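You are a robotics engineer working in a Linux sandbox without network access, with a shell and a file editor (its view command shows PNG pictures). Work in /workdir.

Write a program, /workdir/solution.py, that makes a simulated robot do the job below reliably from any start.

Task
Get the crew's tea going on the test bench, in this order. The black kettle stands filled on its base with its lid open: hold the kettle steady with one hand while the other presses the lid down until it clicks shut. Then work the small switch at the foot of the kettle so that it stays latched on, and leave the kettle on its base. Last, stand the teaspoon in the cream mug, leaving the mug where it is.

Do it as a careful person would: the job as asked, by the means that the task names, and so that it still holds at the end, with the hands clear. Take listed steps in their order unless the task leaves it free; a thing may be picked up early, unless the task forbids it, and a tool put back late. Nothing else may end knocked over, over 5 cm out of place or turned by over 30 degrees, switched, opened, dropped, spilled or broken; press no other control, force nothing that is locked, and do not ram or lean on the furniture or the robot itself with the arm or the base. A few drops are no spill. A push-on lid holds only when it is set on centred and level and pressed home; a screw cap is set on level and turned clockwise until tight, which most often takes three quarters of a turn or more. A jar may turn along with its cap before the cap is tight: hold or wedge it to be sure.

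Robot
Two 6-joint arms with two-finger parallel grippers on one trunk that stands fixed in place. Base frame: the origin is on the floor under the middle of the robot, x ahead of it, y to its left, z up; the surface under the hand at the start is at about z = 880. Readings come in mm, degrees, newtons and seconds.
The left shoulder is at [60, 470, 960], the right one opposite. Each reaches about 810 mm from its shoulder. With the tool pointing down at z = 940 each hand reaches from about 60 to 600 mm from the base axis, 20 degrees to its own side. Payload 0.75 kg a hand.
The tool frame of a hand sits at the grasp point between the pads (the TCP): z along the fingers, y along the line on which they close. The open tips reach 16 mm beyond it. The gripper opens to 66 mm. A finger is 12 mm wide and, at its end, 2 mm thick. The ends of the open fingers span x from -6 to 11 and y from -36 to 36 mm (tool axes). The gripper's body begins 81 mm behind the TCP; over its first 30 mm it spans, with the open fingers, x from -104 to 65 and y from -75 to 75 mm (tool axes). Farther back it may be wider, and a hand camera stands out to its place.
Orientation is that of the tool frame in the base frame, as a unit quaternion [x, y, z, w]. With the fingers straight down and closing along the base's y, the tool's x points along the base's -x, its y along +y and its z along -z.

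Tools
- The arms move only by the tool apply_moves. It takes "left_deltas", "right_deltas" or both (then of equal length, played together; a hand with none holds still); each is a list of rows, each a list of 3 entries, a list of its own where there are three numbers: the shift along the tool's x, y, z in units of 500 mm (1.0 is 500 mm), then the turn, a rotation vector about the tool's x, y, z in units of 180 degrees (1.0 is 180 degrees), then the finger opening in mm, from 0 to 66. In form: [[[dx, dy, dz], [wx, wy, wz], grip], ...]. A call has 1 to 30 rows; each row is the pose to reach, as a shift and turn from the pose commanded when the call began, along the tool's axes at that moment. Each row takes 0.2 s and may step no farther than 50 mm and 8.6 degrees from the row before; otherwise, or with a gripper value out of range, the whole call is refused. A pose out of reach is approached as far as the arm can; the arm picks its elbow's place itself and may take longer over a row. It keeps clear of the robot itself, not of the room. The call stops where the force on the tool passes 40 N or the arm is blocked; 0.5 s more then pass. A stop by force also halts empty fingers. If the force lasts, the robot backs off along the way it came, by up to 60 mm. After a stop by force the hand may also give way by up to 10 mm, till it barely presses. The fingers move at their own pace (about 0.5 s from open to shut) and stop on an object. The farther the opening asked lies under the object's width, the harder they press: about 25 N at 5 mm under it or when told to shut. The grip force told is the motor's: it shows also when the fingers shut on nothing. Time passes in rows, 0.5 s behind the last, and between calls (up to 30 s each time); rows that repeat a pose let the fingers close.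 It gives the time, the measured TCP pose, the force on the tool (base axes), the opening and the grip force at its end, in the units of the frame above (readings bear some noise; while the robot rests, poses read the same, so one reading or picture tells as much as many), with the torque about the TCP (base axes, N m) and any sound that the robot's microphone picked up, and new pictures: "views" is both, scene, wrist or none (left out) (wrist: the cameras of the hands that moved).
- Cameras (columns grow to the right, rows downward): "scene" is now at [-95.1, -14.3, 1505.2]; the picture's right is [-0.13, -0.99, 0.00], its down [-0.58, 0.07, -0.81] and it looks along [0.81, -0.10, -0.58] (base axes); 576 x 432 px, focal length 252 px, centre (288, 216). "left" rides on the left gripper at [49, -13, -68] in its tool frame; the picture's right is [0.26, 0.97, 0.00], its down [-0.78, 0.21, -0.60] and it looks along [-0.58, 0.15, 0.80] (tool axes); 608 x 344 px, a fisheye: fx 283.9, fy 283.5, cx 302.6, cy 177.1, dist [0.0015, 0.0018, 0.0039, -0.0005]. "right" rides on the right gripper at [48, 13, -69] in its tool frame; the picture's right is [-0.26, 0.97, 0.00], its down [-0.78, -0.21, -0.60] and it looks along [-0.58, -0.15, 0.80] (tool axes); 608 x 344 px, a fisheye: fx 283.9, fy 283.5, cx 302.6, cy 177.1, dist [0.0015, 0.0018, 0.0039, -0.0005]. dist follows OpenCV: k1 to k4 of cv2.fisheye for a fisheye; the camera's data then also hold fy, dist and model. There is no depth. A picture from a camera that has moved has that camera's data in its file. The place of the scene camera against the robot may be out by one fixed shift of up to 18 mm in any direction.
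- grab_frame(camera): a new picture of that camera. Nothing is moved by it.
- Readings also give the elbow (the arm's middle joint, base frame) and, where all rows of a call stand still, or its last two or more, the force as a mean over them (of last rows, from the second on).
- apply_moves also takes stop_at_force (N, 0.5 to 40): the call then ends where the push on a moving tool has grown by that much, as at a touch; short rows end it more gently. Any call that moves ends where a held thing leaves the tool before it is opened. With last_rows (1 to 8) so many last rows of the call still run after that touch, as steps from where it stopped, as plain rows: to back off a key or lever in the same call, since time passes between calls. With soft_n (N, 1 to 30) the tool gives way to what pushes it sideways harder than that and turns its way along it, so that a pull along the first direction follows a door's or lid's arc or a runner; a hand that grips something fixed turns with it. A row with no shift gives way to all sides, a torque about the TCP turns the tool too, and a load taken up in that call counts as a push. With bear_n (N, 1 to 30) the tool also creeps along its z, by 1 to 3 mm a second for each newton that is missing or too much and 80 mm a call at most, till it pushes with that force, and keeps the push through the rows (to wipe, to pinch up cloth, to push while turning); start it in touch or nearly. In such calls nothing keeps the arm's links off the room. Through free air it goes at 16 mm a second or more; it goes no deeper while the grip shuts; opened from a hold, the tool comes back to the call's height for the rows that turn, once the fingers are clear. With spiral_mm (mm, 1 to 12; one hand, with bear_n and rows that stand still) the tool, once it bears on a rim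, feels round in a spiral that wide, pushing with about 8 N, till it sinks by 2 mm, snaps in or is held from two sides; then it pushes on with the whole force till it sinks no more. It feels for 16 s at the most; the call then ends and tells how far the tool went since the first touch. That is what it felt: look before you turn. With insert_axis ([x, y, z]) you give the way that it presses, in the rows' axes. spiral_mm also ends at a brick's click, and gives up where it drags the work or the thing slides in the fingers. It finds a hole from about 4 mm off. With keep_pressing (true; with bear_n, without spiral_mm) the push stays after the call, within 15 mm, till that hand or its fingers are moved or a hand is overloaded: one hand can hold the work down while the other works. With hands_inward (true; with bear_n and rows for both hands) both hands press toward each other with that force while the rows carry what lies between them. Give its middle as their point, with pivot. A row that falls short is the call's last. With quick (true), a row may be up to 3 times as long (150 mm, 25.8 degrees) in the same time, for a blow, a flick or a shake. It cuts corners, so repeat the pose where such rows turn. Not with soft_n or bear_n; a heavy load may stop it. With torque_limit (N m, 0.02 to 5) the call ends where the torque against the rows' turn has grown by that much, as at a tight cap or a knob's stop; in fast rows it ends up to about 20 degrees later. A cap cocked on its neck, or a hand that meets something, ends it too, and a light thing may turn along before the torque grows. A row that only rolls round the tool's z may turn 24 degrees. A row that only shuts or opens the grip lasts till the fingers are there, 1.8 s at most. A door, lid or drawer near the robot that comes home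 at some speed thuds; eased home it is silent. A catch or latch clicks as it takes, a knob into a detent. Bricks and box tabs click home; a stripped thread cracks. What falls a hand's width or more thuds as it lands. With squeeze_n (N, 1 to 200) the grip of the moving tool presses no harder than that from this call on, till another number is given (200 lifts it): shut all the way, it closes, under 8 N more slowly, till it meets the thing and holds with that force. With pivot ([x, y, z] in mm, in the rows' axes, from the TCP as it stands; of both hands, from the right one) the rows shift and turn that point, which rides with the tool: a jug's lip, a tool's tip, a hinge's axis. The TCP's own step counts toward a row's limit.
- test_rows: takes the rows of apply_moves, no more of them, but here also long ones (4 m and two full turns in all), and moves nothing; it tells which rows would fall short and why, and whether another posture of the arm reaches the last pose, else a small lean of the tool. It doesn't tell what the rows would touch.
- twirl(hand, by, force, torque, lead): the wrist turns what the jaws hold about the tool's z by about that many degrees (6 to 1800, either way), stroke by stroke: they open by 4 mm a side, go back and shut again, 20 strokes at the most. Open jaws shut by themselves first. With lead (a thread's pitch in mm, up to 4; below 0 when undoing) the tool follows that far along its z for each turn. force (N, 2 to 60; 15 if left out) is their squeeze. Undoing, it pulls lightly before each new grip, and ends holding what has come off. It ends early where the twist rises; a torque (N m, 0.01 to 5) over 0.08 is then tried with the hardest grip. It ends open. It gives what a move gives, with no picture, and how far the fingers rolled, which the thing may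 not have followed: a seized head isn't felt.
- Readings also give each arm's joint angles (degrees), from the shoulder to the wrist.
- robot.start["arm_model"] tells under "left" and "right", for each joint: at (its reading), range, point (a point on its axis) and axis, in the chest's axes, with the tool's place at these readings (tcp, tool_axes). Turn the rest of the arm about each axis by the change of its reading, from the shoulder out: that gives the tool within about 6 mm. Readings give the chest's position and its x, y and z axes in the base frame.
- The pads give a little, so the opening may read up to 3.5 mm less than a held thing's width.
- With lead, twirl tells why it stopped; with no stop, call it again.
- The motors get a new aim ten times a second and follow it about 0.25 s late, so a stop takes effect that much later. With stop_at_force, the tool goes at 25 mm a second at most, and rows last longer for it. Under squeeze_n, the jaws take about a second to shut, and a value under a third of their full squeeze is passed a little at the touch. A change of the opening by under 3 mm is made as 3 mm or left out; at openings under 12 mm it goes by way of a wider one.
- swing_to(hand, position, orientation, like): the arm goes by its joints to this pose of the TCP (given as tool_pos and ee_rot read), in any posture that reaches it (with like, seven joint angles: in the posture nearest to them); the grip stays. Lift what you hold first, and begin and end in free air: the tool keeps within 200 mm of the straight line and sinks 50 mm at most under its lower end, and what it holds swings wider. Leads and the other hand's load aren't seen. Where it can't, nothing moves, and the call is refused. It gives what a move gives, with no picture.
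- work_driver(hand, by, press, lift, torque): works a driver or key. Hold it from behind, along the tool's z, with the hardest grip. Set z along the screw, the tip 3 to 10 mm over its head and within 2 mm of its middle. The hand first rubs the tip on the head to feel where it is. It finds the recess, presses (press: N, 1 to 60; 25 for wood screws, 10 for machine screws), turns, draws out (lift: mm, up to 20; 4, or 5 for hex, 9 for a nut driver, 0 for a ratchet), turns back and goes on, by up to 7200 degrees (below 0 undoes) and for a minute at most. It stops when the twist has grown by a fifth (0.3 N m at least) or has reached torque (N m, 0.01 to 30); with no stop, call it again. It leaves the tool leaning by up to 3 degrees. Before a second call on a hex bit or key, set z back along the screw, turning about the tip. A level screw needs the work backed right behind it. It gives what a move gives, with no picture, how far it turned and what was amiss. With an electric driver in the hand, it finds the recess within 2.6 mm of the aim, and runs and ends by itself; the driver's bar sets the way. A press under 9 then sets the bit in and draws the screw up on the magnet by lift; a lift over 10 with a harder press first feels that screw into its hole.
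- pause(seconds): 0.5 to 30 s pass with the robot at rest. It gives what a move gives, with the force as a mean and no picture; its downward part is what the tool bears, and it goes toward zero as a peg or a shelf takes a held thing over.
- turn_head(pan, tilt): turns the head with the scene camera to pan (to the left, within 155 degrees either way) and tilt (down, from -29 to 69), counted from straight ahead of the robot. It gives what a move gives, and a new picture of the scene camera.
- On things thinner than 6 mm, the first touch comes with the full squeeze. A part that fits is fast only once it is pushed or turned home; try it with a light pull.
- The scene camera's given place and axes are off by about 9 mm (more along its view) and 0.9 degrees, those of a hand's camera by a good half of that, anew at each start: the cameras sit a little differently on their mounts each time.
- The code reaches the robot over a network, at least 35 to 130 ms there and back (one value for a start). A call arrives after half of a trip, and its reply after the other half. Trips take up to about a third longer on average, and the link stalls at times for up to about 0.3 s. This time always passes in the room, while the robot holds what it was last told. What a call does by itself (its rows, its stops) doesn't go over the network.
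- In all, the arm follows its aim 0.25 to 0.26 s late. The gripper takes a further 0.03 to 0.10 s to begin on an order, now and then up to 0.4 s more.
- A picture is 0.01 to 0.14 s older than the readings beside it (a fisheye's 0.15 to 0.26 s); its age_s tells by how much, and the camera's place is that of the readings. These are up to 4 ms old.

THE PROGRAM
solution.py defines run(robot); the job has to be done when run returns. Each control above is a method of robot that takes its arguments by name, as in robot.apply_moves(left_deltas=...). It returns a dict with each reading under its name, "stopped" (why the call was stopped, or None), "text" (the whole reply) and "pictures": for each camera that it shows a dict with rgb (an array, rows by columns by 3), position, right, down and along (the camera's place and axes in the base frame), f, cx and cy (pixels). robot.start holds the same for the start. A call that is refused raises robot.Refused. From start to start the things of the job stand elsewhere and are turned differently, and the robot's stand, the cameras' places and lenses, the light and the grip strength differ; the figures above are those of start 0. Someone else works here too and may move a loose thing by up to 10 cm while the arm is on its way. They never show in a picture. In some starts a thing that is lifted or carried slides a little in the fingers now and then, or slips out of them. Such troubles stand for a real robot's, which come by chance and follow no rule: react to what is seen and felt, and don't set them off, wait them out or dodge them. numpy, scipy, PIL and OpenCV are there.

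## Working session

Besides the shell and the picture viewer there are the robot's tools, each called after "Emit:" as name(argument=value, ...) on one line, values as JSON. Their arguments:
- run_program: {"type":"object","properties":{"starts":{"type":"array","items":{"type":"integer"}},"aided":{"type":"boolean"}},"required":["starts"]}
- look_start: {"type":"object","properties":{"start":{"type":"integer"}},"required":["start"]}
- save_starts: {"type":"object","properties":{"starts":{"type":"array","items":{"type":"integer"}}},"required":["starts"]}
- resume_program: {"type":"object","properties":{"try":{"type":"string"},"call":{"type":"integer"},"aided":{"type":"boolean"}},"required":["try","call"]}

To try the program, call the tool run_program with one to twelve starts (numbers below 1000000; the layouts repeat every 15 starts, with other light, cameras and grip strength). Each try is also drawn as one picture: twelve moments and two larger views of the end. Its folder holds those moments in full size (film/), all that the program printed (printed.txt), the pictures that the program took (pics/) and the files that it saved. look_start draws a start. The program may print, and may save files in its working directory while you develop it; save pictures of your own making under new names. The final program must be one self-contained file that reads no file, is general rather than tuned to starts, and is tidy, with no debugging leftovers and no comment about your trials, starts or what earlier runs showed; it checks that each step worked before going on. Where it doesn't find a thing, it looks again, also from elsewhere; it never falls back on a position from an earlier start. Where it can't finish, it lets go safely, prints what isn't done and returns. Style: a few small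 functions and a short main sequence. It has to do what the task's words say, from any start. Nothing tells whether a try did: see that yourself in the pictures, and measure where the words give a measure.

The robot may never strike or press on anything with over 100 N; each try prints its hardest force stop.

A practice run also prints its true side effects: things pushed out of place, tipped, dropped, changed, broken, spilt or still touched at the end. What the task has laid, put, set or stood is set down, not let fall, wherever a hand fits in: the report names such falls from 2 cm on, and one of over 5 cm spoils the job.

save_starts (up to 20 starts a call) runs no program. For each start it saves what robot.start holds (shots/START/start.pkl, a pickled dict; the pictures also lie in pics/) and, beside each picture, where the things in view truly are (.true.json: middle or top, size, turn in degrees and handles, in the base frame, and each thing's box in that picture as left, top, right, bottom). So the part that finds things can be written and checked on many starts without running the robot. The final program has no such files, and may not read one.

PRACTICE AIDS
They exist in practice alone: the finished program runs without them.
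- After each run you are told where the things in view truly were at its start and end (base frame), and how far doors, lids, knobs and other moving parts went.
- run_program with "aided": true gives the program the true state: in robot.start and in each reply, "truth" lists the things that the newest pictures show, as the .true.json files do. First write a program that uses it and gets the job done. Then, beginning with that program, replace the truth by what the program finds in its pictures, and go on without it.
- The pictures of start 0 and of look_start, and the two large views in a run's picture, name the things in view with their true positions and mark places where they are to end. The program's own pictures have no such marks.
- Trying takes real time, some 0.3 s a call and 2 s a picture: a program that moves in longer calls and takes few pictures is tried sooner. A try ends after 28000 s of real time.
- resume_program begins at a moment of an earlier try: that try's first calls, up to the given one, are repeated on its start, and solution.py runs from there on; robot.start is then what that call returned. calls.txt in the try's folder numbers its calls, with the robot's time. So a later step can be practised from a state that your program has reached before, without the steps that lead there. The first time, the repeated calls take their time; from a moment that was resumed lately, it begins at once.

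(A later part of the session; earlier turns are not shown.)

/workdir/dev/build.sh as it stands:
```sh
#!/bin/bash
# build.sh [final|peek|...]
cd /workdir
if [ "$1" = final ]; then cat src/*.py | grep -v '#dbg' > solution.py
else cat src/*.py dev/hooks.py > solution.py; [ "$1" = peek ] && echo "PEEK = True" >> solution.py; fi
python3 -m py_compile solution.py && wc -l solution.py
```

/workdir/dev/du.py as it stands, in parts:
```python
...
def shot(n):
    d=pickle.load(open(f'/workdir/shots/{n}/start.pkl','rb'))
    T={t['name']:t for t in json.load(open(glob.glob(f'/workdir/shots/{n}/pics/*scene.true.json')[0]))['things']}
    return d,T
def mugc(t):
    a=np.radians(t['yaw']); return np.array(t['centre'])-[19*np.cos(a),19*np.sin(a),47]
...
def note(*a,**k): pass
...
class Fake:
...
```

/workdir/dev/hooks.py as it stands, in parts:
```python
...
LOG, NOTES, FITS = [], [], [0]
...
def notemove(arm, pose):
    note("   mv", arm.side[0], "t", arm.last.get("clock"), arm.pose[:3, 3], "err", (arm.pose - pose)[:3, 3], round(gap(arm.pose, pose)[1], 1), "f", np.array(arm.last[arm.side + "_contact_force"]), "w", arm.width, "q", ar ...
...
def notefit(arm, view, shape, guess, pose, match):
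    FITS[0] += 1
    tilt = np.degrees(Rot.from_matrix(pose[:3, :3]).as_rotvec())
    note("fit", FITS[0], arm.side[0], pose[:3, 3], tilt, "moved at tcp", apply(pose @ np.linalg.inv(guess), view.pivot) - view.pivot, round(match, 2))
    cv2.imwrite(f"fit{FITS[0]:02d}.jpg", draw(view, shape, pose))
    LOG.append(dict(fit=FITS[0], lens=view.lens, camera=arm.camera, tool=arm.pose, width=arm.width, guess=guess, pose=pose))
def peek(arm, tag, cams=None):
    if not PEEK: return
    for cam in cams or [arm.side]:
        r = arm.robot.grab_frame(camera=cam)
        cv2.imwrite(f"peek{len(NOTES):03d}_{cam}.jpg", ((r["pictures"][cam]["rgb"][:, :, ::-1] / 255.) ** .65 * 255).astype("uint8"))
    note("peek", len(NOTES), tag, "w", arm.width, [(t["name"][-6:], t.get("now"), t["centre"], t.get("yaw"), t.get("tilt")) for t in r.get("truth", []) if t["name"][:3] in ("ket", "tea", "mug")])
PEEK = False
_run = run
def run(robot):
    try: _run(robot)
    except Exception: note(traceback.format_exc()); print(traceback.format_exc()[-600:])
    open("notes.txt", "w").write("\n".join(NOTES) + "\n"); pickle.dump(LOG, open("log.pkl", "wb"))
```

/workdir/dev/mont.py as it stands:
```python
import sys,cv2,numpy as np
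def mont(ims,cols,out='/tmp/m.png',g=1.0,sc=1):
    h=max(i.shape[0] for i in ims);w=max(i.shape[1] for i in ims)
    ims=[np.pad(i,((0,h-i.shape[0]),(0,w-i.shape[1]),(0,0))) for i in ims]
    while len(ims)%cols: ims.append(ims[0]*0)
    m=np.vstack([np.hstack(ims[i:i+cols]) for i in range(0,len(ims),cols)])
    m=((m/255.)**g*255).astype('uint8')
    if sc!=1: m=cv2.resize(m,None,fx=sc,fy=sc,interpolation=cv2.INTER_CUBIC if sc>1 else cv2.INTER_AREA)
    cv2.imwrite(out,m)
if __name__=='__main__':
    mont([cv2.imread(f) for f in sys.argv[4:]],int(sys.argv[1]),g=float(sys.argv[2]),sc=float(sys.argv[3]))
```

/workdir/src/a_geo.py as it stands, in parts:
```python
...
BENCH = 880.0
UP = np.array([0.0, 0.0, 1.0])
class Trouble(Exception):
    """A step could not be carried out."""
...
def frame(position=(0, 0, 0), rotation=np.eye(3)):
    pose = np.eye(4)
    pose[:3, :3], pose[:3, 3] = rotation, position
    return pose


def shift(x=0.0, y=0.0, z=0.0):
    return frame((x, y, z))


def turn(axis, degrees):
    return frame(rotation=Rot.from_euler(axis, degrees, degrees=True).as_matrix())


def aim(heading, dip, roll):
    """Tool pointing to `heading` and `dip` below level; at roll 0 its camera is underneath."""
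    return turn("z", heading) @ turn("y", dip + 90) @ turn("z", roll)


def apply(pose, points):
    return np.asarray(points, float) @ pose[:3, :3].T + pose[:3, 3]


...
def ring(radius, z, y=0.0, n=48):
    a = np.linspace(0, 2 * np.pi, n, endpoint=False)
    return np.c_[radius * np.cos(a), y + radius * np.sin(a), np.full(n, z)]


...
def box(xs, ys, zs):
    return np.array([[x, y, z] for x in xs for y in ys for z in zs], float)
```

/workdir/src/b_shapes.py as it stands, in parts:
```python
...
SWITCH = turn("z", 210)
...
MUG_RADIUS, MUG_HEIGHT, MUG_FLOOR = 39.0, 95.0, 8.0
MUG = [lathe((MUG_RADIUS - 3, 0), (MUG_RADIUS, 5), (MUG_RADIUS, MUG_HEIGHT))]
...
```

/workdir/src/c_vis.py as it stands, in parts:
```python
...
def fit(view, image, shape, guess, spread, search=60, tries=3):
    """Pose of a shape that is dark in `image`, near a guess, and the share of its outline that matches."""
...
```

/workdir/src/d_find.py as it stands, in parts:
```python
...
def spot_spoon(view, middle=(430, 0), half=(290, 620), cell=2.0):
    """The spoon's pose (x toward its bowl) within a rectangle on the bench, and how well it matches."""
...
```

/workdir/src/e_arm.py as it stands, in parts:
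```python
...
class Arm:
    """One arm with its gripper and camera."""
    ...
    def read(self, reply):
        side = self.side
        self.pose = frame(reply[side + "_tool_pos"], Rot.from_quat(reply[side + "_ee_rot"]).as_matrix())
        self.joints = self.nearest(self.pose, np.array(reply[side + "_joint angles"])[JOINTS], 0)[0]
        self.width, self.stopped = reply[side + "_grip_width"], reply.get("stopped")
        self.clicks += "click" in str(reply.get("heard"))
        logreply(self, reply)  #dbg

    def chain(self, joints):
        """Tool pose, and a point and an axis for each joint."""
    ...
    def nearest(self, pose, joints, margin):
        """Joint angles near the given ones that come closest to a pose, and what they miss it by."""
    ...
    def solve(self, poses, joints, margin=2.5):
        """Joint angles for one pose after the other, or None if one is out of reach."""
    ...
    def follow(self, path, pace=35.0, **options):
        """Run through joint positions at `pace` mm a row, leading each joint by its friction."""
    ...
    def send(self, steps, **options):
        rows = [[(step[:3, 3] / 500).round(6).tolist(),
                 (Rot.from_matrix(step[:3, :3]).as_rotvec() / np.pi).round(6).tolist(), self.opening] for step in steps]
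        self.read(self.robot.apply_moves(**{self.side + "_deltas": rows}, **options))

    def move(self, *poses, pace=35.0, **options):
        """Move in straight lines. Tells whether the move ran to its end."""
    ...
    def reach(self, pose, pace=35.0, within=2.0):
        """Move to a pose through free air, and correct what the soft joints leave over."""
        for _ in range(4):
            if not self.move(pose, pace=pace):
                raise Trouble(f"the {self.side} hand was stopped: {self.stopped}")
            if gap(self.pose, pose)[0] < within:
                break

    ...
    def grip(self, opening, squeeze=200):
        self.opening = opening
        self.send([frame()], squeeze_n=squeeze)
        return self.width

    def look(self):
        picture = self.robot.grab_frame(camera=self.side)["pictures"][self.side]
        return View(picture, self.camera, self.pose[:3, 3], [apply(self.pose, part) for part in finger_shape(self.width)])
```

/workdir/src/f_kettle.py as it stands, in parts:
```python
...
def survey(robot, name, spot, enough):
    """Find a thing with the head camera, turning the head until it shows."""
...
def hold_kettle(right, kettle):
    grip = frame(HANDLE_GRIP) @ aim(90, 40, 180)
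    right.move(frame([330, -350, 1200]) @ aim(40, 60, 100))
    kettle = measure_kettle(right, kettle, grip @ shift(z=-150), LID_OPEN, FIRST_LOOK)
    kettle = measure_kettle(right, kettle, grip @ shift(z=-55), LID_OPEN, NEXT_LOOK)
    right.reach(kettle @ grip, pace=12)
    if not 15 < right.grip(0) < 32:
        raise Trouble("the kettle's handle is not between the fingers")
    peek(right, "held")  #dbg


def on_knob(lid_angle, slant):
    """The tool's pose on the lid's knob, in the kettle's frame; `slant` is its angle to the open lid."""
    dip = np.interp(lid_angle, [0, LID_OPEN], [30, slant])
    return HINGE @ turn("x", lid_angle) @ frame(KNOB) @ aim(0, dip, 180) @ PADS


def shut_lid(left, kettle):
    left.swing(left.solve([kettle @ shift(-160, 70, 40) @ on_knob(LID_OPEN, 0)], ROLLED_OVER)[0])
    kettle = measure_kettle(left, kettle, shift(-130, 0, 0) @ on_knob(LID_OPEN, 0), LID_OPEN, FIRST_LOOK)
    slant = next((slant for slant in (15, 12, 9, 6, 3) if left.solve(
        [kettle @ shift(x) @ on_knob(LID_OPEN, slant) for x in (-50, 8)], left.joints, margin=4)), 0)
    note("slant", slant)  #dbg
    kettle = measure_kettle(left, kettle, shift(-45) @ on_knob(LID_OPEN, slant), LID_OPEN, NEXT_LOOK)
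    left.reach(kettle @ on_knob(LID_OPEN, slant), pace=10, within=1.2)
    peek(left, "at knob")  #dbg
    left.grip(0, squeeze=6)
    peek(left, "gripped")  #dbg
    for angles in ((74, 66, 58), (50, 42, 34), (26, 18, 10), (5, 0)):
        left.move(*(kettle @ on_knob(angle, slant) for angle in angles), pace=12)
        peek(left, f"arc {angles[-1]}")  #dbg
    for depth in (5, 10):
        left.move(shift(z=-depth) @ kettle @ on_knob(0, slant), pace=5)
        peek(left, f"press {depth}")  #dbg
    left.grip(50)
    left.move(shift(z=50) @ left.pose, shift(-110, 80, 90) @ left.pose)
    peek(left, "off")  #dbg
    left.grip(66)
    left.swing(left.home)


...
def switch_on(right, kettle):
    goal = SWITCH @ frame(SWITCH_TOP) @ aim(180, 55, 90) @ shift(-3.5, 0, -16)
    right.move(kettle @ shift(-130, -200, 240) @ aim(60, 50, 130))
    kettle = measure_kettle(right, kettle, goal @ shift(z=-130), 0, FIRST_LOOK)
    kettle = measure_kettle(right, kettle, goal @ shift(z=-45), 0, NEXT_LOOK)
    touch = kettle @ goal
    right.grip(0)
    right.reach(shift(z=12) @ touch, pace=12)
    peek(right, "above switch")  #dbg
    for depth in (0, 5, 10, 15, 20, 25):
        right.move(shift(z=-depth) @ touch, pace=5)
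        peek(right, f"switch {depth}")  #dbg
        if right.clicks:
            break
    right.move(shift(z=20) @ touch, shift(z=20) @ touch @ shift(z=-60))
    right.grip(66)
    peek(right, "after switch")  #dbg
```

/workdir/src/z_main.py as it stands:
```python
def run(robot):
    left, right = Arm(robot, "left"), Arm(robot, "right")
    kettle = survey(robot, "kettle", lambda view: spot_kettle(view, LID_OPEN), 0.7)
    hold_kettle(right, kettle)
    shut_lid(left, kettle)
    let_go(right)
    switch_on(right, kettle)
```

View /tmp/m.png

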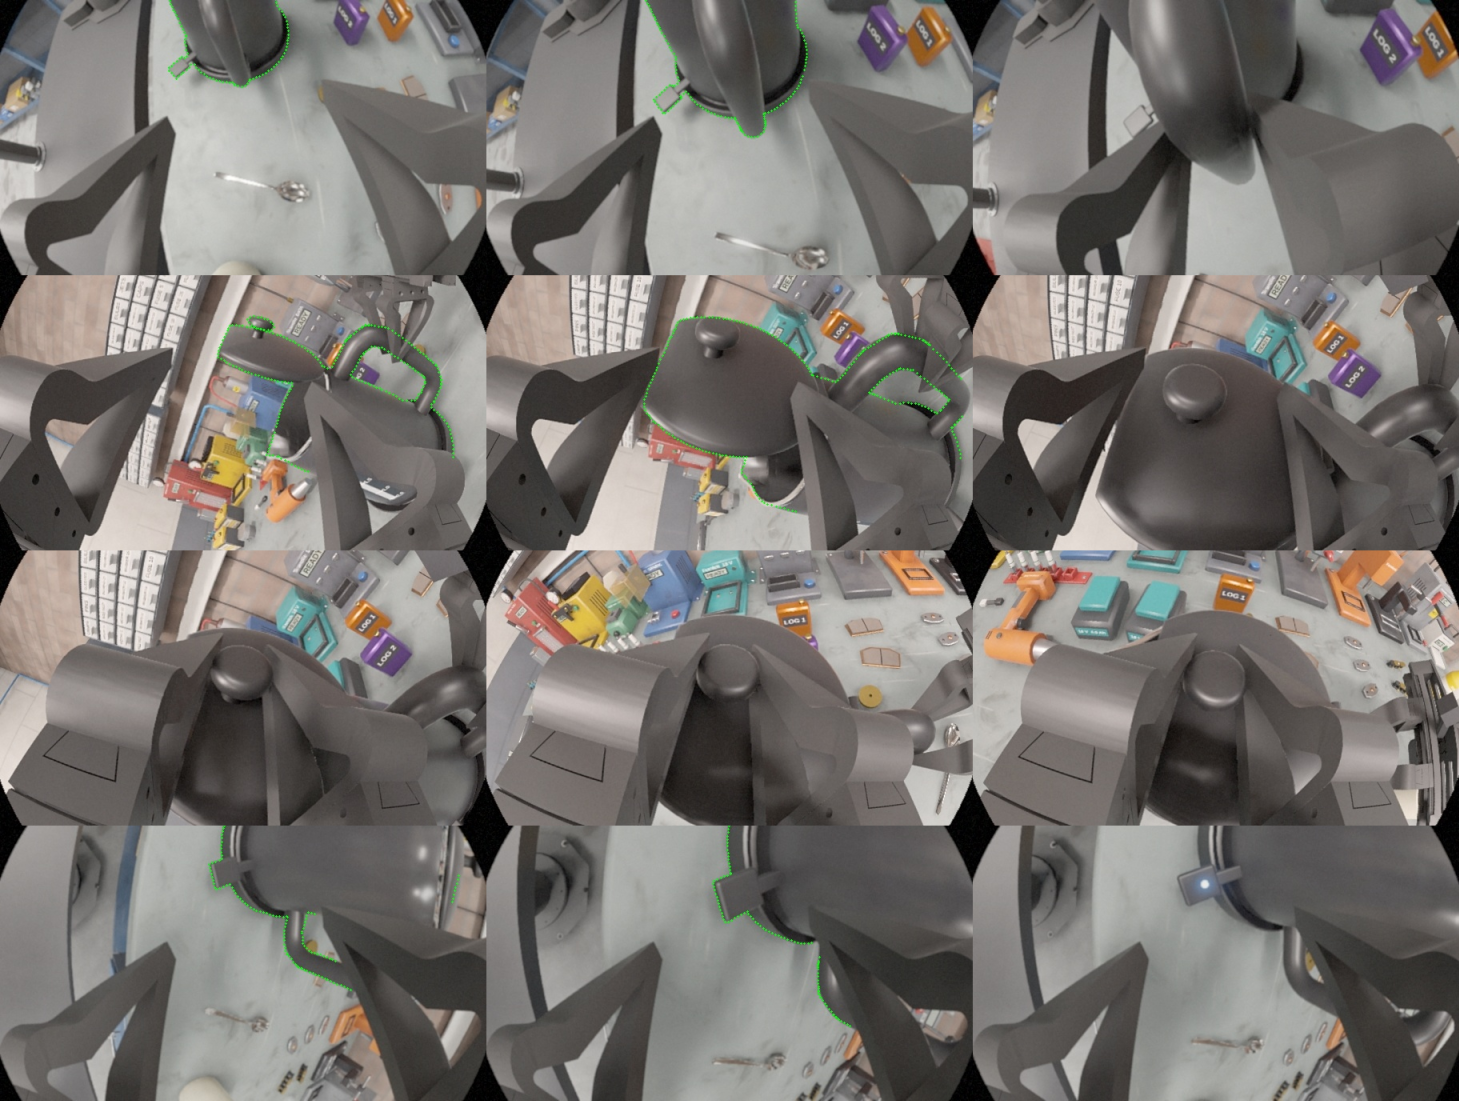

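```bash
cd /workdir/src; cat > g_spoon.py <<'E'
# ---------------------------------------------------------------- the spoon

SPOON_TIP = np.array([70.0, 0.0, 8.0])
PINCH_AT = -46.0  # along the spoon, from its middle
HAND = np.vstack([box([-5, 10], [-16, 16], [16]), box([-25, 22], [-48, 0, 48], [-40]),
                  box([-104, -60, -20, 20, 65], [-75, -25, 25, 75], [-81, -115]), ring(50, -160, n=8), ring(50, -215, n=8)])


def clearance(points, kettle, mug):
    """Least distance of points from the kettle and from the mug, whichever way its handle stands."""
    posts = [(kettle, 90, 30), (kettle, 75, 245), (kettle @ shift(y=-100), 38, 210), (kettle @ SWITCH @ shift(112), 20, 45),
             (mug, MUG_RADIUS, MUG_HEIGHT), (mug, 72, 80)]
    return min(np.maximum(np.linalg.norm(points[:, :2] - foot[:2, 3], axis=1) - radius, points[:, 2] - BENCH - height).min()
               for foot, radius, height in posts)


def crowding(poses, points, kettle, mug):
    """A cost that grows as the hand comes near the kettle or the mug."""
    room = clearance(np.vstack([apply(pose, points) for pose in poses]), kettle, mug)
    return max(0, 45 - room) ** 2 / 4


def pinch(lean, skew):
    """The tool's pose at the spoon's handle, in the spoon's frame, with the fingertips on the bench."""
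    return shift(PINCH_AT) @ aim(skew, 90 - lean, 0) @ shift(-8.5, 0, -16)


def standing(heading, held):
    """The tool's pose, in the mug's frame, that stands the spoon on the mug's floor."""
    spoon = turn("z", heading + 180) @ shift(8, 0, MUG_FLOOR) @ turn("y", 78) @ frame(-SPOON_TIP)
    return spoon @ np.linalg.inv(held)


def plan_pinch(arm, spoon, kettle, mug):
    """The best way to take the spoon, and the joint angles above it."""
    plans = []
    for lean in (30, 20, 10, 0):
        for skew, roll in ((0, 100), (0, -100), (14, 100), (-14, -100), (14, -100), (-14, 100)):
            pose = spoon @ pinch(lean, skew)
            poses = [pose @ shift(z=-150), pose @ shift(z=-60), pose, shift(z=LIFT) @ pose]
            path = arm.solve(poses, arm.home + [45, 30, 0, 0, -30, roll], margin=8)
            if path and min(joints[4] for joints in path) > 12:
                plans.append((crowding(poses, HAND, kettle, mug) + 30 - lean + 5 * abs(skew), pinch(lean, skew), path[0]))
    if not plans:
        raise Trouble("the spoon lies out of reach")
    return min(plans, key=lambda plan: plan[0])[1:]


LIFT = 240.0
OVER_MUG = shift(z=MUG_HEIGHT + 25)


def plan_standing(arm, held, kettle, mug):
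    """The best heading for standing the spoon in the mug, and the joint angles from which to look into it."""
    plans, points = [], np.vstack([HAND, apply(held, SPOON_TIP)])
    for heading in range(-60, 180, 15):
        pose = mug @ standing(heading, held)
        poses = [turn("z", heading) @ shift(-90) @ turn("z", -heading) @ OVER_MUG @ pose, OVER_MUG @ pose, pose]
        for roll in (130, -130):
            path = arm.solve(poses, arm.home + [30, 30, 0, 0.4 * roll, -50, roll], margin=8)
            if path and min(joints[4] for joints in path) > 12:
                swept = [arm.chain(joints)[0] for joints in np.linspace(arm.joints, path[0], 12)]
                cost = crowding(poses, HAND, kettle, shift(z=-999, x=-999)) + crowding(swept, points, kettle, mug)
                plans.append((cost + abs(path[0] - arm.joints).sum() / 5, heading, path[0]))
    if not plans:
        raise Trouble("the mug stands out of reach")
    note("standing plans", sorted((round(p[0]), p[1]) for p in plans)[:4])  #dbg
    return min(plans, key=lambda plan: plan[0])[1:]


def measure_spoon(arm, guess):
    view = arm.look()
    spoon, match = spot_spoon(view, guess[:2, 3], (150, 150))
    notefit(arm, view, [box([-70, 70], [-3, 3], [6, 8])], guess, spoon, float(match))  #dbg
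    return spoon


def measure_mug(arm, guess, spread):
    view = arm.look()
    mug, match = fit(view, view.not_cream, MUG, guess, spread, search=3 * spread[0])
    notefit(arm, view, MUG, guess, mug, match)  #dbg
    return mug


def touch_bench(arm, pose):
    """Lower the fingertips onto the bench, which is about at `pose`, and take the weight off them."""
    for depth in range(0, 50, 8):
        goal = shift(z=-depth) @ pose
        arm.move(goal, pace=5)
        if arm.pose[2, 3] - goal[2, 3] > 5:
            arm.send([np.linalg.inv(goal) @ arm.pose] * 2)
            notemove(arm, goal)  #dbg
            return
    raise Trouble("the bench was not felt under the spoon")


def stand_spoon(robot, arm, kettle):
    arm.follow([arm.home])
    spoon, mug = survey(robot, "spoon", spot_spoon, 0.5), survey(robot, "mug", spot_mug, 0.75)
    grasp, above = plan_pinch(arm, spoon, kettle, mug)
    arm.follow([above])
    spoon = measure_spoon(arm, spoon)
    arm.reach(spoon @ grasp @ shift(z=-60), within=8)
    spoon = measure_spoon(arm, spoon)
    arm.grip(28)
    arm.reach(shift(z=25) @ spoon @ grasp, within=8)
    peek(arm, "over spoon")  #dbg
    touch_bench(arm, spoon @ grasp)
    peek(arm, "touched")  #dbg
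    arm.grip(0)
    peek(arm, "pinched")  #dbg
    arm.move(shift(z=30) @ arm.pose, pace=10)
    arm.move(shift(z=LIFT - 30) @ arm.pose)
    peek(arm, "lifted", ["right", "scene"])  #dbg
    held = np.linalg.inv(grasp)
    heading, joints = plan_standing(arm, held, kettle, mug)
    arm.follow([joints])
    mug = measure_mug(arm, mug, [20, 20, 15, 0.01, 3, 3, 3])
    arm.reach(mug @ OVER_MUG @ standing(heading, held), within=4)
    mug = measure_mug(arm, mug, [6, 6, 6, 0.01, 1.5, 1.5, 1.5])
    arm.reach(mug @ OVER_MUG @ standing(heading, held), within=4)
    peek(arm, "over mug", ["scene"])  #dbg
    arm.move(mug @ shift(z=5) @ standing(heading, held), pace=12)
    peek(arm, "in mug", ["right", "scene"])  #dbg
    arm.grip(30)
    peek(arm, "released")  #dbg
    arm.move(shift(z=40) @ arm.pose @ shift(z=-70), pace=15)
    arm.grip(66)
    peek(arm, "end", ["right", "scene"])  #dbg


E
cd ../dev; cat > t11.py <<'E'
from du import *
import du
du.note=lambda *a:print('    ',*a)
for n in range(15):
    rb=Fake(n); du.note=lambda *a:0; R=Arm(rb,'right'); du.note=lambda *a:print('    ',*a,end=''); d,T=shot(n)
    K=frame(np.array(T['kettle lid']['pivot'])+[0,62,-215]); M=frame(mugc(T['mug'])); S=frame([*T['teaspoon']['centre'][:2],880])@turn('z',T['teaspoon']['yaw'])
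    t=time.time(); g,q=plan_pinch(R,S,K,M)
    print(n,K[:2,3],M[:2,3].round(),T['mug']['yaw'],S[:2,3],T['teaspoon']['yaw'],'lean',round(np.degrees(np.arccos(-g[2,2]))),'skew',round(np.degrees(np.arctan2(-g[0,1],g[1,1]))),q.round(),round(clearance(apply(S@g,HAND),K,M)),end='')
    R.joints=R.solve([shift(z=LIFT)@S@g],q)[0]
    h,q=plan_standing(R,np.linalg.inv(g),K,M); print(q.round(),round(time.time()-t,1))
E
python3 t11.py | sed 's/standing plans//; s/  */ /g'
```

```text
0 [420. 100.] [ 356. -296.] -53.0 [ 413. -152.] -23.0 lean 30 skew 0 [ 70. 15. 82. -30. 86. 96.] 30 [(41, -60), (46, -45), (52, -30), (55, 75)][ 64. 11. 76. -43. 117. -68.] 0.3
1 [420. 100.] [ 434. -120.] -68.0 [ 293. -183.] 59.0 lean 30 skew 0 [ 39. -40. 135. 12. 57. -24.] 60 [(45, 60), (45, 75), (49, 90), (57, 105)][ 22. -4. 95. 42. 63. 116.] 0.3
2 [470. 100.] [ 486. -253.] 19.0 [ 356. -170.] -34.0 lean 30 skew 0 [ 75. 16. 80. -28. 94. 110.] 81 [(51, -30), (59, 45), (61, -15), (63, 60)][ 56. 8. 80. -48. 88. -94.] 0.3
3 [520. 50.] [ 544. -310.] -82.0 [ 386. -207.] -64.0 lean 10 skew 0 [ 51. 19. 68. -9. 97. 115.] 44 [(59, 60), (61, 75), (65, 45), (66, 30)][-12. 1. 102. 71. 69. 84.] 0.3
4 [370. 100.] [ 413. -119.] -95.0 [ 310. -215.] -70.0 lean 10 skew 0 [ 58. 10. 81. -8. 95. 128.] 10 [(40, 120), (50, 105), (53, 90), (56, 75)][ 14. 30. 60. 67. 105. 84.] 0.3
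5 [370. 100.] [ 433. -207.] 110.0 [ 245. -203.] 112.0 lean 20 skew 0 [ 25. -16. 113. 20. 82. -90.] 28 [(36, -15), (38, 0), (44, 15), (52, 90)][ 69. -1. 97. -59. 81. -88.] 0.3
6 [420. 150.] [ 413. -149.] 90.0 [273. -15.] 89.0 lean 10 skew -14 [ 61. 9. 82. 2. 79. -14.] 14 [(35, -30), (35, -30), (42, -15), (52, 0)][ 76. 22. 73. -67. 100. -66.] 0.3Traceback (most recent call last):
  File "/workdir/dev/t11.py", line 7, in <module>
    t=time.time(); g,q=plan_pinch(R,S,K,M)
                       ~~~~~~~~~~^^^^^^^^^
  File "/workdir/src/g_spoon.py", line 45, in plan_pinch
    raise Trouble("the spoon lies out of reach")
du.Trouble: the spoon lies out of reach
```

```bash
cd /workdir/src; python3 - <<'E'
s=open('g_spoon.py').read()
a=s.index('def crowding'); b=s.index('def pinch(')
s=s[:a]+'''def crowding(arm, path, points, kettle, mug):
    """A cost that grows as the forearm, or points that ride with the tool, come near the kettle or the mug."""
    swept = []
    for joints in path:
        pose, hinges, _ = arm.chain(joints)
        swept += [apply(pose, points), np.linspace(hinges[2], apply(pose, [0, 0, -200]), 6) - 60 * UP]
    return max(0, 45 - clearance(np.vstack(swept), kettle, mug)) ** 2 / 4


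'''+s[b:]
s=s.replace("crowding(poses, HAND, kettle, mug) + 30","crowding(arm, path, HAND, kettle, mug) + 30")
s=s.replace("LIFT = 240.0","LIFT = 140.0")
s=s.replace('''                swept = [arm.chain(joints)[0] for joints in np.linspace(arm.joints, path[0], 12)]
                cost = crowding(poses, HAND, kettle, shift(z=-999, x=-999)) + crowding(swept, points, kettle, mug)
                plans.append((cost + abs(path[0] - arm.joints).sum() / 5, heading, path[0]))''','''                cost = crowding(arm, path, HAND[4:], kettle, mug)
                cost += crowding(arm, np.linspace(arm.joints, path[0], 12), points, kettle, mug)
                plans.append((cost + abs(path[0] - arm.joints).sum() / 10 + abs(heading - 75) / 3, heading, path[0]))''')
open('g_spoon.py','w').write(s)
E
cd ../dev; python3 t11.py | sed 's/standing plans//; s/  */ /g'
```

```text
0 [420. 100.] [ 356. -296.] -53.0 [ 413. -152.] -23.0 lean 30 skew 0 [ 70. 15. 82. -30. 86. 96.] 30 [(98, 45), (113, 15), (115, 0), (117, -15)][ 4. -44. 126. 33. 62. 133.] 0.3
1 [420. 100.] [ 434. -120.] -68.0 [ 293. -183.] 59.0 lean 30 skew 0 [ 39. -40. 135. 12. 57. -24.] 60 [(44, 60), (44, 75), (62, 90), (72, 120)][ 30. -12. 103. 30. 49. 138.] 0.3
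2 [470. 100.] [ 486. -253.] 19.0 [ 356. -170.] -34.0 lean 30 skew 0 [ 75. 16. 80. -28. 94. 110.] 81 [(72, 0), (73, -15), (73, 15), (74, -30)][ 48. -13. 104. -40. 59. -120.] 0.3
3 [520. 50.] [ 544. -310.] -82.0 [ 386. -207.] -64.0 lean 10 skew 0 [ 51. 19. 68. -9. 97. 115.] 44 [(292, 30), (296, -15), (296, 0), (315, 45)][ 6. -19. 122. 67. 25. 106.] 0.3
4 [370. 100.] [ 413. -119.] -95.0 [ 310. -215.] -70.0 lean 10 skew 0 [ 58. 10. 81. -8. 95. 128.] 10 [(271, 75), (286, 60), (286, 90), (298, 30)][ 18. -10. 114. 73. 55. 88.] 0.3
5 [370. 100.] [ 433. -207.] 110.0 [ 245. -203.] 112.0 lean 20 skew 0 [ 25. -16. 113. 20. 82. -90.] 28 [(129, 60), (131, 45), (135, 0), (136, 15)][ 10. -20. 117. 55. 53. 107.] 0.3
6 [420. 150.] [ 413. -149.] 90.0 [273. -15.] 89.0 lean 0 skew 0 [ 63. 23. 61. -0. 96. -26.] 17 [(512, 0), (512, 30), (513, -15), (513, 15)][ 58. -24. 134. -102. 28. -70.] 0.3
7 [370. 150.] [ 413. -249.] -168.0 [362. -87.] -160.0 lean 0 skew 0 [ 50. 38. 35. -0. 107. -150.] 13 [(559, 75), (559, 90), (560, 105), (568, 15)][-10. -10. 122. 81. 81. 70.] 0.3
8 [420. 50.] [ 487. -219.] -159.0 [ 317. -212.] -111.0 lean 10 skew 0 [ 50. 20. 66. -3. 103. 161.] 16 [(293, 75), (302, 60), (308, 45), (350, 90)][ -1. 1. 102. 71. 73. 83.] 0.3
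9 [370. 150.] [ 370. -180.] -28.0 [ 244. -134.] 86.0 lean 0 skew 0 [ 59. -2. 95. -0. 87. -27.] 12 [(470, 30), (477, 60), (491, 0), (498, 15)][ 65. -35. 141. -92. 35. -79.] 0.3
10 [370. 100.] [ 387. -253.] -77.0 [309. -88.] 1.0 lean 30 skew 14 [ 84. -3. 105. -30. 69. 78.] 41 [(175, 45), (241, -45), (276, -30), (287, -15)][ 26. -38. 124. 11. 46. 147.] 0.3
11 [470. 100.] [ 486. -227.] -44.0 [360. -71.] 2.0 lean 30 skew 0 [ 79. 8. 91. -30. 76. 83.] 71 [(270, 45), (333, 0), (337, 15), (348, -15)][ 17. -16. 107. 28. 48. 140.] 0.3
12 [370. 50.] [ 500. -160.] 179.0 [ 274. -247.] -62.0 lean 30 skew 0 [ 75. 15. 82. -21. 106. 136.] 45 [(143, 60), (148, 45), (187, 75), (332, 90)][ 19. -3. 94. 37. 55. 126.] 0.3
13 [370. 100.] [ 449. -126.] -92.0 [ 284. -153.] -73.0 lean 20 skew 14 [ 72. 26. 59. -16. 107. 128.] 27 [(289, 60), (369, 75), (447, 90), (555, 105)][ 28. -14. 112. 43. 34. 112.] 0.3
14 [370. 100.] [ 358. -296.] 69.0 [ 386. -124.] 92.0 lean 0 skew 0 [ 43. 18. 68. -0. 94. -49.] 17 [(649, 75), (651, 90), (653, 105), (659, 60)][-23. -18. 129. 76. 93. 68.] 0.3
```

```bash
cd /workdir/src; python3 - <<'E'
s=open('g_spoon.py').read()
a=s.index('def crowding'); b=s.index('def pinch(')
s=s[:a]+'''def crowding(arm, path, points, kettle, mug):
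    """A cost that grows as the forearm, or points that ride with the tool, come near the kettle or the mug."""
    cost = 0
    for joints in path:
        pose, hinges, _ = arm.chain(joints)
        forearm = np.linspace(hinges[2], apply(pose, [0, 0, -200]), 6) - 60 * UP
        cost += max(0, 35 - clearance(np.vstack([apply(pose, points), forearm]), kettle, mug)) ** 2 / 6
    return cost


'''+s[b:]
a=s.index('def plan_standing'); b=s.index('def measure_spoon')
s=s[:a]+'''def plan_standing(arm, held, kettle, mug):
    """The best heading for standing the spoon in the mug, and the joint angles from which to see the mug."""
    plans, points = [], np.vstack([HAND, apply(held, SPOON_TIP)])
    for heading in range(-30, 151, 15):
        pose = mug @ standing(heading, held)
        poses = [mug @ turn("z", heading) @ shift(-55, 0, 235) @ aim(0, 55, 180), OVER_MUG @ pose, pose]
        for roll in (130, -130):
            path = arm.solve(poses, arm.home + [30, 30, 0, 0.4 * roll, -50, roll], margin=8)
            if path and min(joints[4] for joints in path) > 20:
                cost = crowding(arm, path, HAND[10:], kettle, mug)
                cost += crowding(arm, np.linspace(arm.joints, path[0], 12), points, kettle, mug)
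                plans.append((cost + abs(path[0] - arm.joints).sum() / 10 + abs(heading - 75) / 3, heading, path[0]))
                note("", heading, roll, round(crowding(arm, path, HAND[10:], kettle, mug)), round(cost), path[-1].round(), loud=False)  #dbg
    if not plans:
        raise Trouble("the mug stands out of reach")
    note("standing plans", sorted((round(p[0]), p[1]) for p in plans)[:4])  #dbg
    return min(plans, key=lambda plan: plan[0])[1:]


'''+s[b:]
open('g_spoon.py','w').write(s)
E
cd ../dev; sed -i "s/du.note=lambda \*a:print('    ',\*a,end='')/du.note=lambda *a,loud=True:loud and print('    ',*a,end='')/; s/print(q.round(),round(time.time()-t,1))/print(q.round(),R.solve([M@standing(h,np.linalg.inv(g))],q)[0].round(),round(min(clearance(apply(R.chain(x)[0],np.vstack([HAND,apply(np.linalg.inv(g),SPOON_TIP)])),K,M) for x in np.linspace(R.joints,q,20))))/; s/print(n,K.*'lean'/print(n,'lean'/" t11.py; python3 t11.py | sed 's/standing plans//; s/  */ /g'
```

```text
0 lean 30 skew 0 [ 70. 15. 82. -30. 86. 96.] 30 [(30, 60), (37, 45), (45, 75), (57, 0)][ 7. -28. 113. 28. 74. 124.] [ 13. -19. 134. 54. 42. 99.] 32
1 lean 30 skew 0 [ 39. -40. 135. 12. 57. -24.] 60 [(27, 75), (31, 60), (34, 90), (41, 30)][ 29. 4. 82. 26. 70. 131.] [ 32. 11. 99. 49. 42. 107.] 43
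2 lean 30 skew 0 [ 75. 16. 80. -28. 94. 110.] 81 [(56, -15), (57, 0), (57, 15), (59, -30)][ 45. 2. 84. -31. 77. -118.] [ 41. 9. 103. -53. 51. -96.] 41
3 lean 30 skew 0 [ 64. 34. 51. -25. 112. 122.] 31 [(37, 30), (43, 45), (64, -15), (65, 0)][ 13. -3. 89. 11. 60. 160.] [ 14. 7. 105. 31. 24. 141.] 32
4 lean 10 skew 0 [ 58. 10. 81. -8. 95. 128.] 10 [(33, 75), (39, 90), (41, 60), (47, 105)][ 31. 0. 86. 25. 69. 132.] [ 30. 10. 116. 96. 41. 61.] 46
5 lean 30 skew 0 [ 13. -15. 117. 30. 84. -104.] 26 [(32, 75), (34, 90), (35, 60), (36, 15)][ 17. -3. 90. 30. 75. 118.] [ 20. 5. 108. 53. 49. 95.] 31
6 lean 0 skew 0 [ 63. 23. 61. -0. 96. -26.] 17 [(90, 75), (93, 90), (97, 30), (98, 15)][ 27. -2. 89. 27. 70. 128.] [ 25. 11. 122. 110. 54. 44.] 27
7 lean 0 skew 0 [ 50. 38. 35. -0. 107. -150.] 13 [(105, 15), (111, 0), (112, 75), (114, 90)][ 43. -19. 106. -18. 62. -148.] [ 45. -3. 142. -135. 45. -28.] 27
8 lean 0 skew 0 [ 47. 8. 83. 0. 89. 158.] 17 [(68, 75), (71, 60), (74, 45), (76, 90)][ 13. 7. 78. 31. 79. 116.] [ 10. 18. 111. 97. 63. 52.] 49
9 lean 30 skew 0 [ 34. -29. 128. 26. 63. -60.] 10 [(29, 60), (31, 30), (31, 75), (38, 15)][ 32. -17. 105. 18. 62. 148.] [ 35. -7. 123. 45. 27. 121.] 31
10 lean 30 skew 0 [ 86. 5. 96. -30. 79. 91.] 23 [(68, 45), (99, -30), (135, -15), (156, 0)][ 25. -25. 111. 13. 61. 157.] [ 27. -14. 130. 37. 22. 133.] 23
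11 lean 30 skew 0 [ 79. 8. 91. -30. 76. 83.] 71 [(117, 45), (294, 60), (345, 15), (399, 0)][ 22. -6. 93. 15. 61. 153.] [ 24. 4. 109. 38. 26. 130.] 19
12 lean 30 skew 0 [ 75. 15. 82. -21. 106. 136.] 45 [(83, 45), (132, 60), (195, 75), (257, 90)][ 31. 3. 83. 9. 60. 163.] [ 32. 11. 99. 25. 24. 148.] 18
13 lean 20 skew 14 [ 72. 26. 59. -16. 107. 128.] 27 [(115, 75), (160, 90), (207, 105), (225, 120)][ 28. 6. 79. 26. 72. 129.] [ 30. 11. 107. 74. 35. 70.] 17
14 lean 0 skew 0 [ 43. 18. 68. -0. 94. -49.] 17 [(136, 75), (138, 90), (141, 105), (143, 120)][ 2. -20. 107. 34. 83. 106.] [ -2. -2. 140. 92. 72. 42.] 18
```

```bash
cd /workdir/src; python3 - <<'E'
s=open('g_spoon.py').read()
s=s.replace("np.linspace(arm.joints, path[0], 12), points","arched(arm.joints, path[0]), points")
s=s.replace('''def pinch(lean''','''def arched(begin, end):
    """A path in joint angles that rises on its way."""
    return list(np.linspace(begin, end, 12) - np.outer(np.sin(np.linspace(0, np.pi, 12)), [0, 10, 4, 0, -14, 0]))


def pinch(lean''')
s=s.replace("    arm.follow([joints])\n","    arm.follow(arched(arm.joints, joints))\n")
s=s.replace("    arm.follow([above])\n","    arm.follow(arched(arm.joints, above))\n")
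s=s.replace("    arm.follow([arm.home])\n","    arm.follow(arched(arm.joints, arm.home))\n")
open('g_spoon.py','w').write(s)
s=open('f_kettle.py').read()
a=s.index('    for angles in ((74'); b=s.index('    left.grip(50)')
s=s[:a]+'''    left.move(*(kettle @ on_knob(angle, slant) for angle in range(76, 21, -6)), pace=12)
    peek(left, "arc")  #dbg
    for angle in range(16, -17, -4):
        pose = kettle @ on_knob(angle, slant)
        left.move(pose, pace=5)
        if (left.pose - pose)[2, 3] > (3 if left.clicks else 12):
            break
    peek(left, "pressed")  #dbg
'''+s[b:]
s=s.replace('''    right.reach(shift(z=12) @ touch, pace=12)
    peek(right, "above switch")  #dbg
    for depth in (0, 5, 10, 15, 20, 25):
        right.move(shift(z=-depth) @ touch, pace=5)
        peek(right, f"switch {depth}")  #dbg
''','''    right.reach(shift(z=15) @ touch, pace=12, within=8)
    for depth in range(0, 25, 4):
        right.move(shift(z=-depth) @ touch, pace=5)
''')
s=s.replace('''    peek(right, "after switch")  #dbg
''','''    peek(right, "after switch")  #dbg
    right.move(kettle @ shift(-130, -200, 240) @ aim(60, 50, 100))
''')
s=s.replace('''    peek(left, "at knob")  #dbg
''','')
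s=s.replace('''    peek(left, "off")  #dbg
''','')
s=s.replace('''    peek(right, "held")  #dbg
''','')
open('f_kettle.py','w').write(s)
s=open('z_main.py').read()
s+="    stand_spoon(robot, right, kettle)\n"
open('z_main.py','w').write(s)
s=open('../dev/hooks.py').read()
s=s.replace("PEEK = False\n",'''PEEK = False
_send, _swing = Arm.send, Arm.swing
def send(self, steps, **o):
    c = getattr(self, "cmd", self.pose); q0 = self.joints
    _send(self, steps, **o)
    self.cmd = self.pose if self.stopped else c @ steps[-1]
    LOG.append(dict(side=self.side, lead=self.nearest(self.cmd, self.joints, -5)[0] - self.joints, q=self.joints, dq=self.joints - q0, way=self.way.copy(), swung=hasattr(self, "swung")))
def swing(self, joints):
    _swing(self, joints); self.cmd = self.chain(joints)[0]; self.swung = 1
Arm.send, Arm.swing = send, swing
''')
s=s.replace('''[(t["name"][-6:], t.get("now"), t["centre"], t.get("yaw"), t.get("tilt")) for t in r.get("truth", []) if t["name"][:3] in ("ket", "tea", "mug")])''','''" ".join(f"{t['name'][-5:]}:{t['now']}" if "now" in t else f"{t['name'][-5:]}:{np.array(t['centre'],int)}/{t.get('yaw')}/{t.get('tilt')}" for t in r.get("truth", []) if t["name"] in ("kettle", "kettle lid", "kettle switch", "teaspoon", "mug")))''')
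open('../dev/hooks.py','w').write(s)
E
cd ../dev; sed -i 's/np.linspace(R.joints,q,20)/arched(R.joints,q)/' t11.py; python3 t11.py | sed 's/standing plans//; s/  */ /g' | awk '{printf "%s:%s ", $1, $NF}'; ./build.sh peek
```

```text
0:32 1:45 2:45 3:45 4:46 5:45 6:33 7:27 8:49 9:45 10:45 11:41 12:45 13:28 14:18 739 solution.py
```

Emit:
run_program(starts=[1,3,14], aided=true)

```text
start 1: the program ran to its end; ended at 131 s after 83 calls; force stops 0; side effects: none; picture: runs/010_start1/film.png
truly, at the start (base frame, mm): kettle middle [420.0, 69.0, 994.0], turned -90.0 degrees; kettle lid middle [421.0, 47.0, 1152.0], turned to 81.7 degrees (shut 0.0, open 82.0); kettle switch middle [323.0, 45.0, 918.0], turned to 0.0 degrees (shut 0.0, open 14.0); teaspoon middle [293.0, -183.0, 887.0], turned 59.0 degrees; mug middle [441.0, -138.0, 927.0], turned -68.0 degrees; heat gun middle [599.0, 414.0, 908.0], turned -90.0 degrees; chain link middle [614.0, -431.0, 890.0], turned to 0.0 degrees (shut -50.0, open 50.0); lid middle [660.0, -630.0, 1023.0], turned -90.0 degrees; chain link middle [617.0, -415.0, 890.0], turned to -0.0 degrees (shut -50.0, open 50.0); chain offcut middle [622.0, -392.0, 890.0], turned -101.0 degrees; piston middle [560.0, 700.0, 902.0], turned -90.0 degrees; chain link middle [626.0, -369.0, 890.0], turned to -0.0 degrees (shut -50.0, open 50.0); brake fluid bottle middle [660.0, -630.0, 954.0], turned -90.0 degrees; fairing fastener middle [590.0, -264.0, 886.0], turned -62.0 degrees
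truly, at the end (base frame, mm): kettle middle [416.0, 69.0, 994.0], turned -90.0 degrees; kettle lid middle [417.0, 97.0, 1095.0], turned to -0.0 degrees (shut 0.0, open 82.0); kettle switch middle [321.0, 45.0, 909.0], turned to 14.0 degrees (shut 0.0, open 14.0); teaspoon middle [450.0, -63.0, 940.0], turned 73.0 degrees; mug middle [441.0, -138.0, 927.0], turned -68.0 degrees; ride height shim middle [545.0, -40.0, 883.0], turned -90.0 degrees; fairing fastener middle [590.0, -264.0, 886.0], turned -62.0 degrees; used brake pad middle [621.0, -80.0, 883.0], turned -102.0 degrees; fairing fastener middle [650.0, -252.0, 886.0], turned -76.0 degrees; kettle base middle [419.0, 100.0, 891.0], turned -90.0 degrees; data logger middle [610.0, 70.0, 919.0], turned -82.0 degrees; chain link middle [626.0, -369.0, 890.0], turned to -0.0 degrees (shut -50.0, open 50.0); chain offcut middle [622.0, -392.0, 890.0], turned -101.0 degrees; brake pad middle [701.0, -70.0, 884.0], turned -85.0 degrees; fairing fastener middle [710.0, -240.0, 886.0], turned -90.0 degrees; heat gun trigger middle [578.0, 444.0, 907.0], slid to -0.0 (shut 0.0, open 4.0)
truly, parts that move: kettle lid turns from 0 (shut) to 82 (open) degrees: 81.7 at the start, -0 to 81.8 on the way, -0 at the end; kettle switch turns from 0 (shut) to 14 (open) degrees: 0 at the start, 0 to 14 on the way, 14 at the end; chain link turns from -50 (shut) to 50 (open) degrees: 0 at the start, 0 to 0 on the way, 0 at the end; chain link turns from -50 (shut) to 50 (open) degrees: -0 at the start, -0 to -0 on the way, -0 at the end; chain link turns from -50 (shut) to 50 (open) degrees: -0 at the start, -0 to -0 on the way, -0 at the end; chain link turns from -50 (shut) to 50 (open) degrees: -0 at the start, -0 to -0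 on the way, -0 at the end; heat gun trigger slides from 0 (shut) to 4 (open) mm: -0 at the start, -0 to -0 on the way, -0 at the end

start 3: the program ran to its end; ended at 39 s after 20 calls; force stops 0; side effects: kettle is still touched; picture: runs/010_start3/film.png
truly, at the start (base frame, mm): kettle middle [520.0, 19.0, 994.0], turned -90.0 degrees; kettle lid middle [521.0, -3.0, 1152.0], turned to 81.7 degrees (shut 0.0, open 82.0); kettle switch middle [423.0, -5.0, 918.0], turned to 0.0 degrees (shut 0.0, open 14.0); teaspoon middle [386.0, -207.0, 887.0], turned -64.0 degrees; mug middle [547.0, -329.0, 927.0], turned -82.0 degrees
truly, at the end (base frame, mm): kettle middle [521.0, 19.0, 994.0], turned -89.0 degrees; kettle lid middle [521.0, 47.0, 1095.0], turned to -0.0 degrees (shut 0.0, open 82.0); kettle switch middle [425.0, -6.0, 918.0], turned to 0.0 degrees (shut 0.0, open 14.0); teaspoon middle [386.0, -207.0, 887.0], turned -64.0 degrees; mug middle [547.0, -329.0, 927.0], turned -82.0 degrees; kettle base middle [520.0, 50.0, 891.0], turned -90.0 degrees; ride height shim middle [645.0, -90.0, 883.0], turned -90.0 degrees; data logger middle [710.0, 20.0, 919.0], turned -82.0 degrees; used brake pad middle [721.0, -130.0, 883.0], turned -102.0 degrees; data logger middle [800.0, 20.0, 919.0], turned -90.0 degrees; brake pad middle [801.0, -120.0, 884.0], turned -85.0 degrees; tool battery pack middle [730.0, 140.0, 911.0], turned -95.0 degrees; fairing fastener middle [690.0, -314.0, 886.0], turned -62.0 degrees; fairing fastener middle [750.0, -302.0, 886.0], turned -76.0 degrees; tool battery pack middle [730.0, 240.0, 911.0], turned -86.0 degrees; fairing fastener middle [810.0, -290.0, 886.0], turned -90.0 degrees
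truly, parts that move: kettle lid turns from 0 (shut) to 82 (open) degrees: 81.7 at the start, -0 to 81.8 on the way, -0 at the end; kettle switch turns from 0 (shut) to 14 (open) degrees: 0 at the start, 0 to 0 on the way, 0 at the end; chain link turns from -50 (shut) to 50 (open) degrees: -0 at the start, -0 to -0 on the way, -0 at the end; gauge power switch turns from 0 (shut) to 90 (open) degrees: 0 at the start, 0 to 0 on the way, 0 at the end
Traceback (most recent call last):
  File "solution.py", line 736, in run
    try: _run(robot)
         ~~~~^^^^^^^
  File "solution.py", line 686, in run
    shut_lid(left, kettle)
    ~~~~~~~~^^^^^^^^^^^^^^
  File "solution.py", line 508, in shut_lid
    left.move(pose, pace=5)
    ~~~~~~~~~^^^^^^^^^^^^^^
  File "solution.py", line 418, in move
    raise Trouble(f"the {self.side} hand cannot reach a pose it needs")
<run_path>.Trouble: the left hand cannot reach a pose it needs

start 14: the program ran to its end; ended at 130 s after 82 calls; force stops 0; side effects: none; picture: runs/010_start14/film.png
truly, at the start (base frame, mm): kettle middle [370.0, 69.0, 994.0], turned -90.0 degrees; kettle lid middle [371.0, 47.0, 1152.0], turned to 81.7 degrees (shut 0.0, open 82.0); kettle switch middle [273.0, 45.0, 918.0], turned to 0.0 degrees (shut 0.0, open 14.0); teaspoon middle [386.0, -124.0, 887.0], turned 92.0 degrees; mug middle [365.0, -278.0, 927.0], turned 69.0 degrees; heat gun trigger middle [528.0, 444.0, 907.0], slid to -0.0 (shut 0.0, open 4.0); heat gun middle [549.0, 414.0, 908.0], turned -90.0 degrees; lid middle [610.0, -630.0, 1023.0], turned -90.0 degrees; chain link middle [564.0, -431.0, 890.0], turned to 0.0 degrees (shut -50.0, open 50.0); chain link middle [567.0, -415.0, 890.0], turned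 to -0.0 degrees (shut -50.0, open 50.0); chain offcut middle [572.0, -392.0, 890.0], turned -101.0 degrees; chain link middle [576.0, -369.0, 890.0], turned to -0.0 degrees (shut -50.0, open 50.0); piston middle [510.0, 700.0, 902.0], turned -90.0 degrees; brake fluid bottle middle [610.0, -630.0, 954.0], turned -90.0 degrees; tool battery pack middle [580.0, 290.0, 911.0], turned -86.0 degrees; fairing fastener middle [540.0, -264.0, 886.0], turned -62.0 degrees
truly, at the end (base frame, mm): kettle middle [371.0, 70.0, 994.0], turned -90.0 degrees; kettle lid middle [371.0, 98.0, 1095.0], turned to -0.0 degrees (shut 0.0, open 82.0); kettle switch middle [275.0, 46.0, 909.0], turned to 14.0 degrees (shut 0.0, open 14.0); teaspoon middle [374.0, -285.0, 949.0], turned -106.0 degrees; mug middle [365.0, -278.0, 927.0], turned 69.0 degrees; chain offcut middle [572.0, -392.0, 890.0], turned -101.0 degrees; fairing fastener middle [540.0, -264.0, 886.0], turned -62.0 degrees; chain link middle [576.0, -369.0, 890.0], turned to -0.0 degrees (shut -50.0, open 50.0); fairing fastener middle [600.0, -252.0, 886.0], turned -76.0 degrees; chain link middle [635.0, -369.0, 890.0], turned to 0.0 degrees (shut -50.0, open 50.0); heat gun trigger middle [528.0, 444.0, 907.0], slid to -0.0 (shut 0.0, open 4.0); chain offcut middle [639.0, -392.0, 890.0], turned -81.0 degrees; heat gun middle [549.0, 414.0, 908.0], turned -90.0 degrees; chain link middle [642.0, -415.0, 890.0], turned to 0.0 degrees (shut -50.0, open 50.0); chain link middle [645.0, -431.0, 890.0], turned to -0.0 degrees (shut -50.0, open 50.0); lid middle [610.0, -630.0, 1023.0], turned -90.0 degrees
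truly, parts that move: kettle lid turns from 0 (shut) to 82 (open) degrees: 81.7 at the start, -0 to 81.8 on the way, -0 at the end; kettle switch turns from 0 (shut) to 14 (open) degrees: 0 at the start, 0 to 14 on the way, 14 at the end; heat gun trigger slides from 0 (shut) to 4 (open) mm: -0 at the start, -0 to -0 on the way, -0 at the end; chain link turns from -50 (shut) to 50 (open) degrees: 0 at the start, 0 to 0 on the way, 0 at the end; chain link turns from -50 (shut) to 50 (open) degrees: -0 at the start, -0 to -0 on the way, -0 at the end; chain link turns from -50 (shut) to 50 (open) degrees: -0 at the start, -0 to -0 on the way, -0 at the end; chain link turns from -50 (shut) to 50 (open) degrees: -0 at the start, -0 to -0 on the way, -0 at the end; chain link turns from -50 (shut) to 50 (open) degrees: 0 at the start, 0 to 0 on the way, 0 at the end
```

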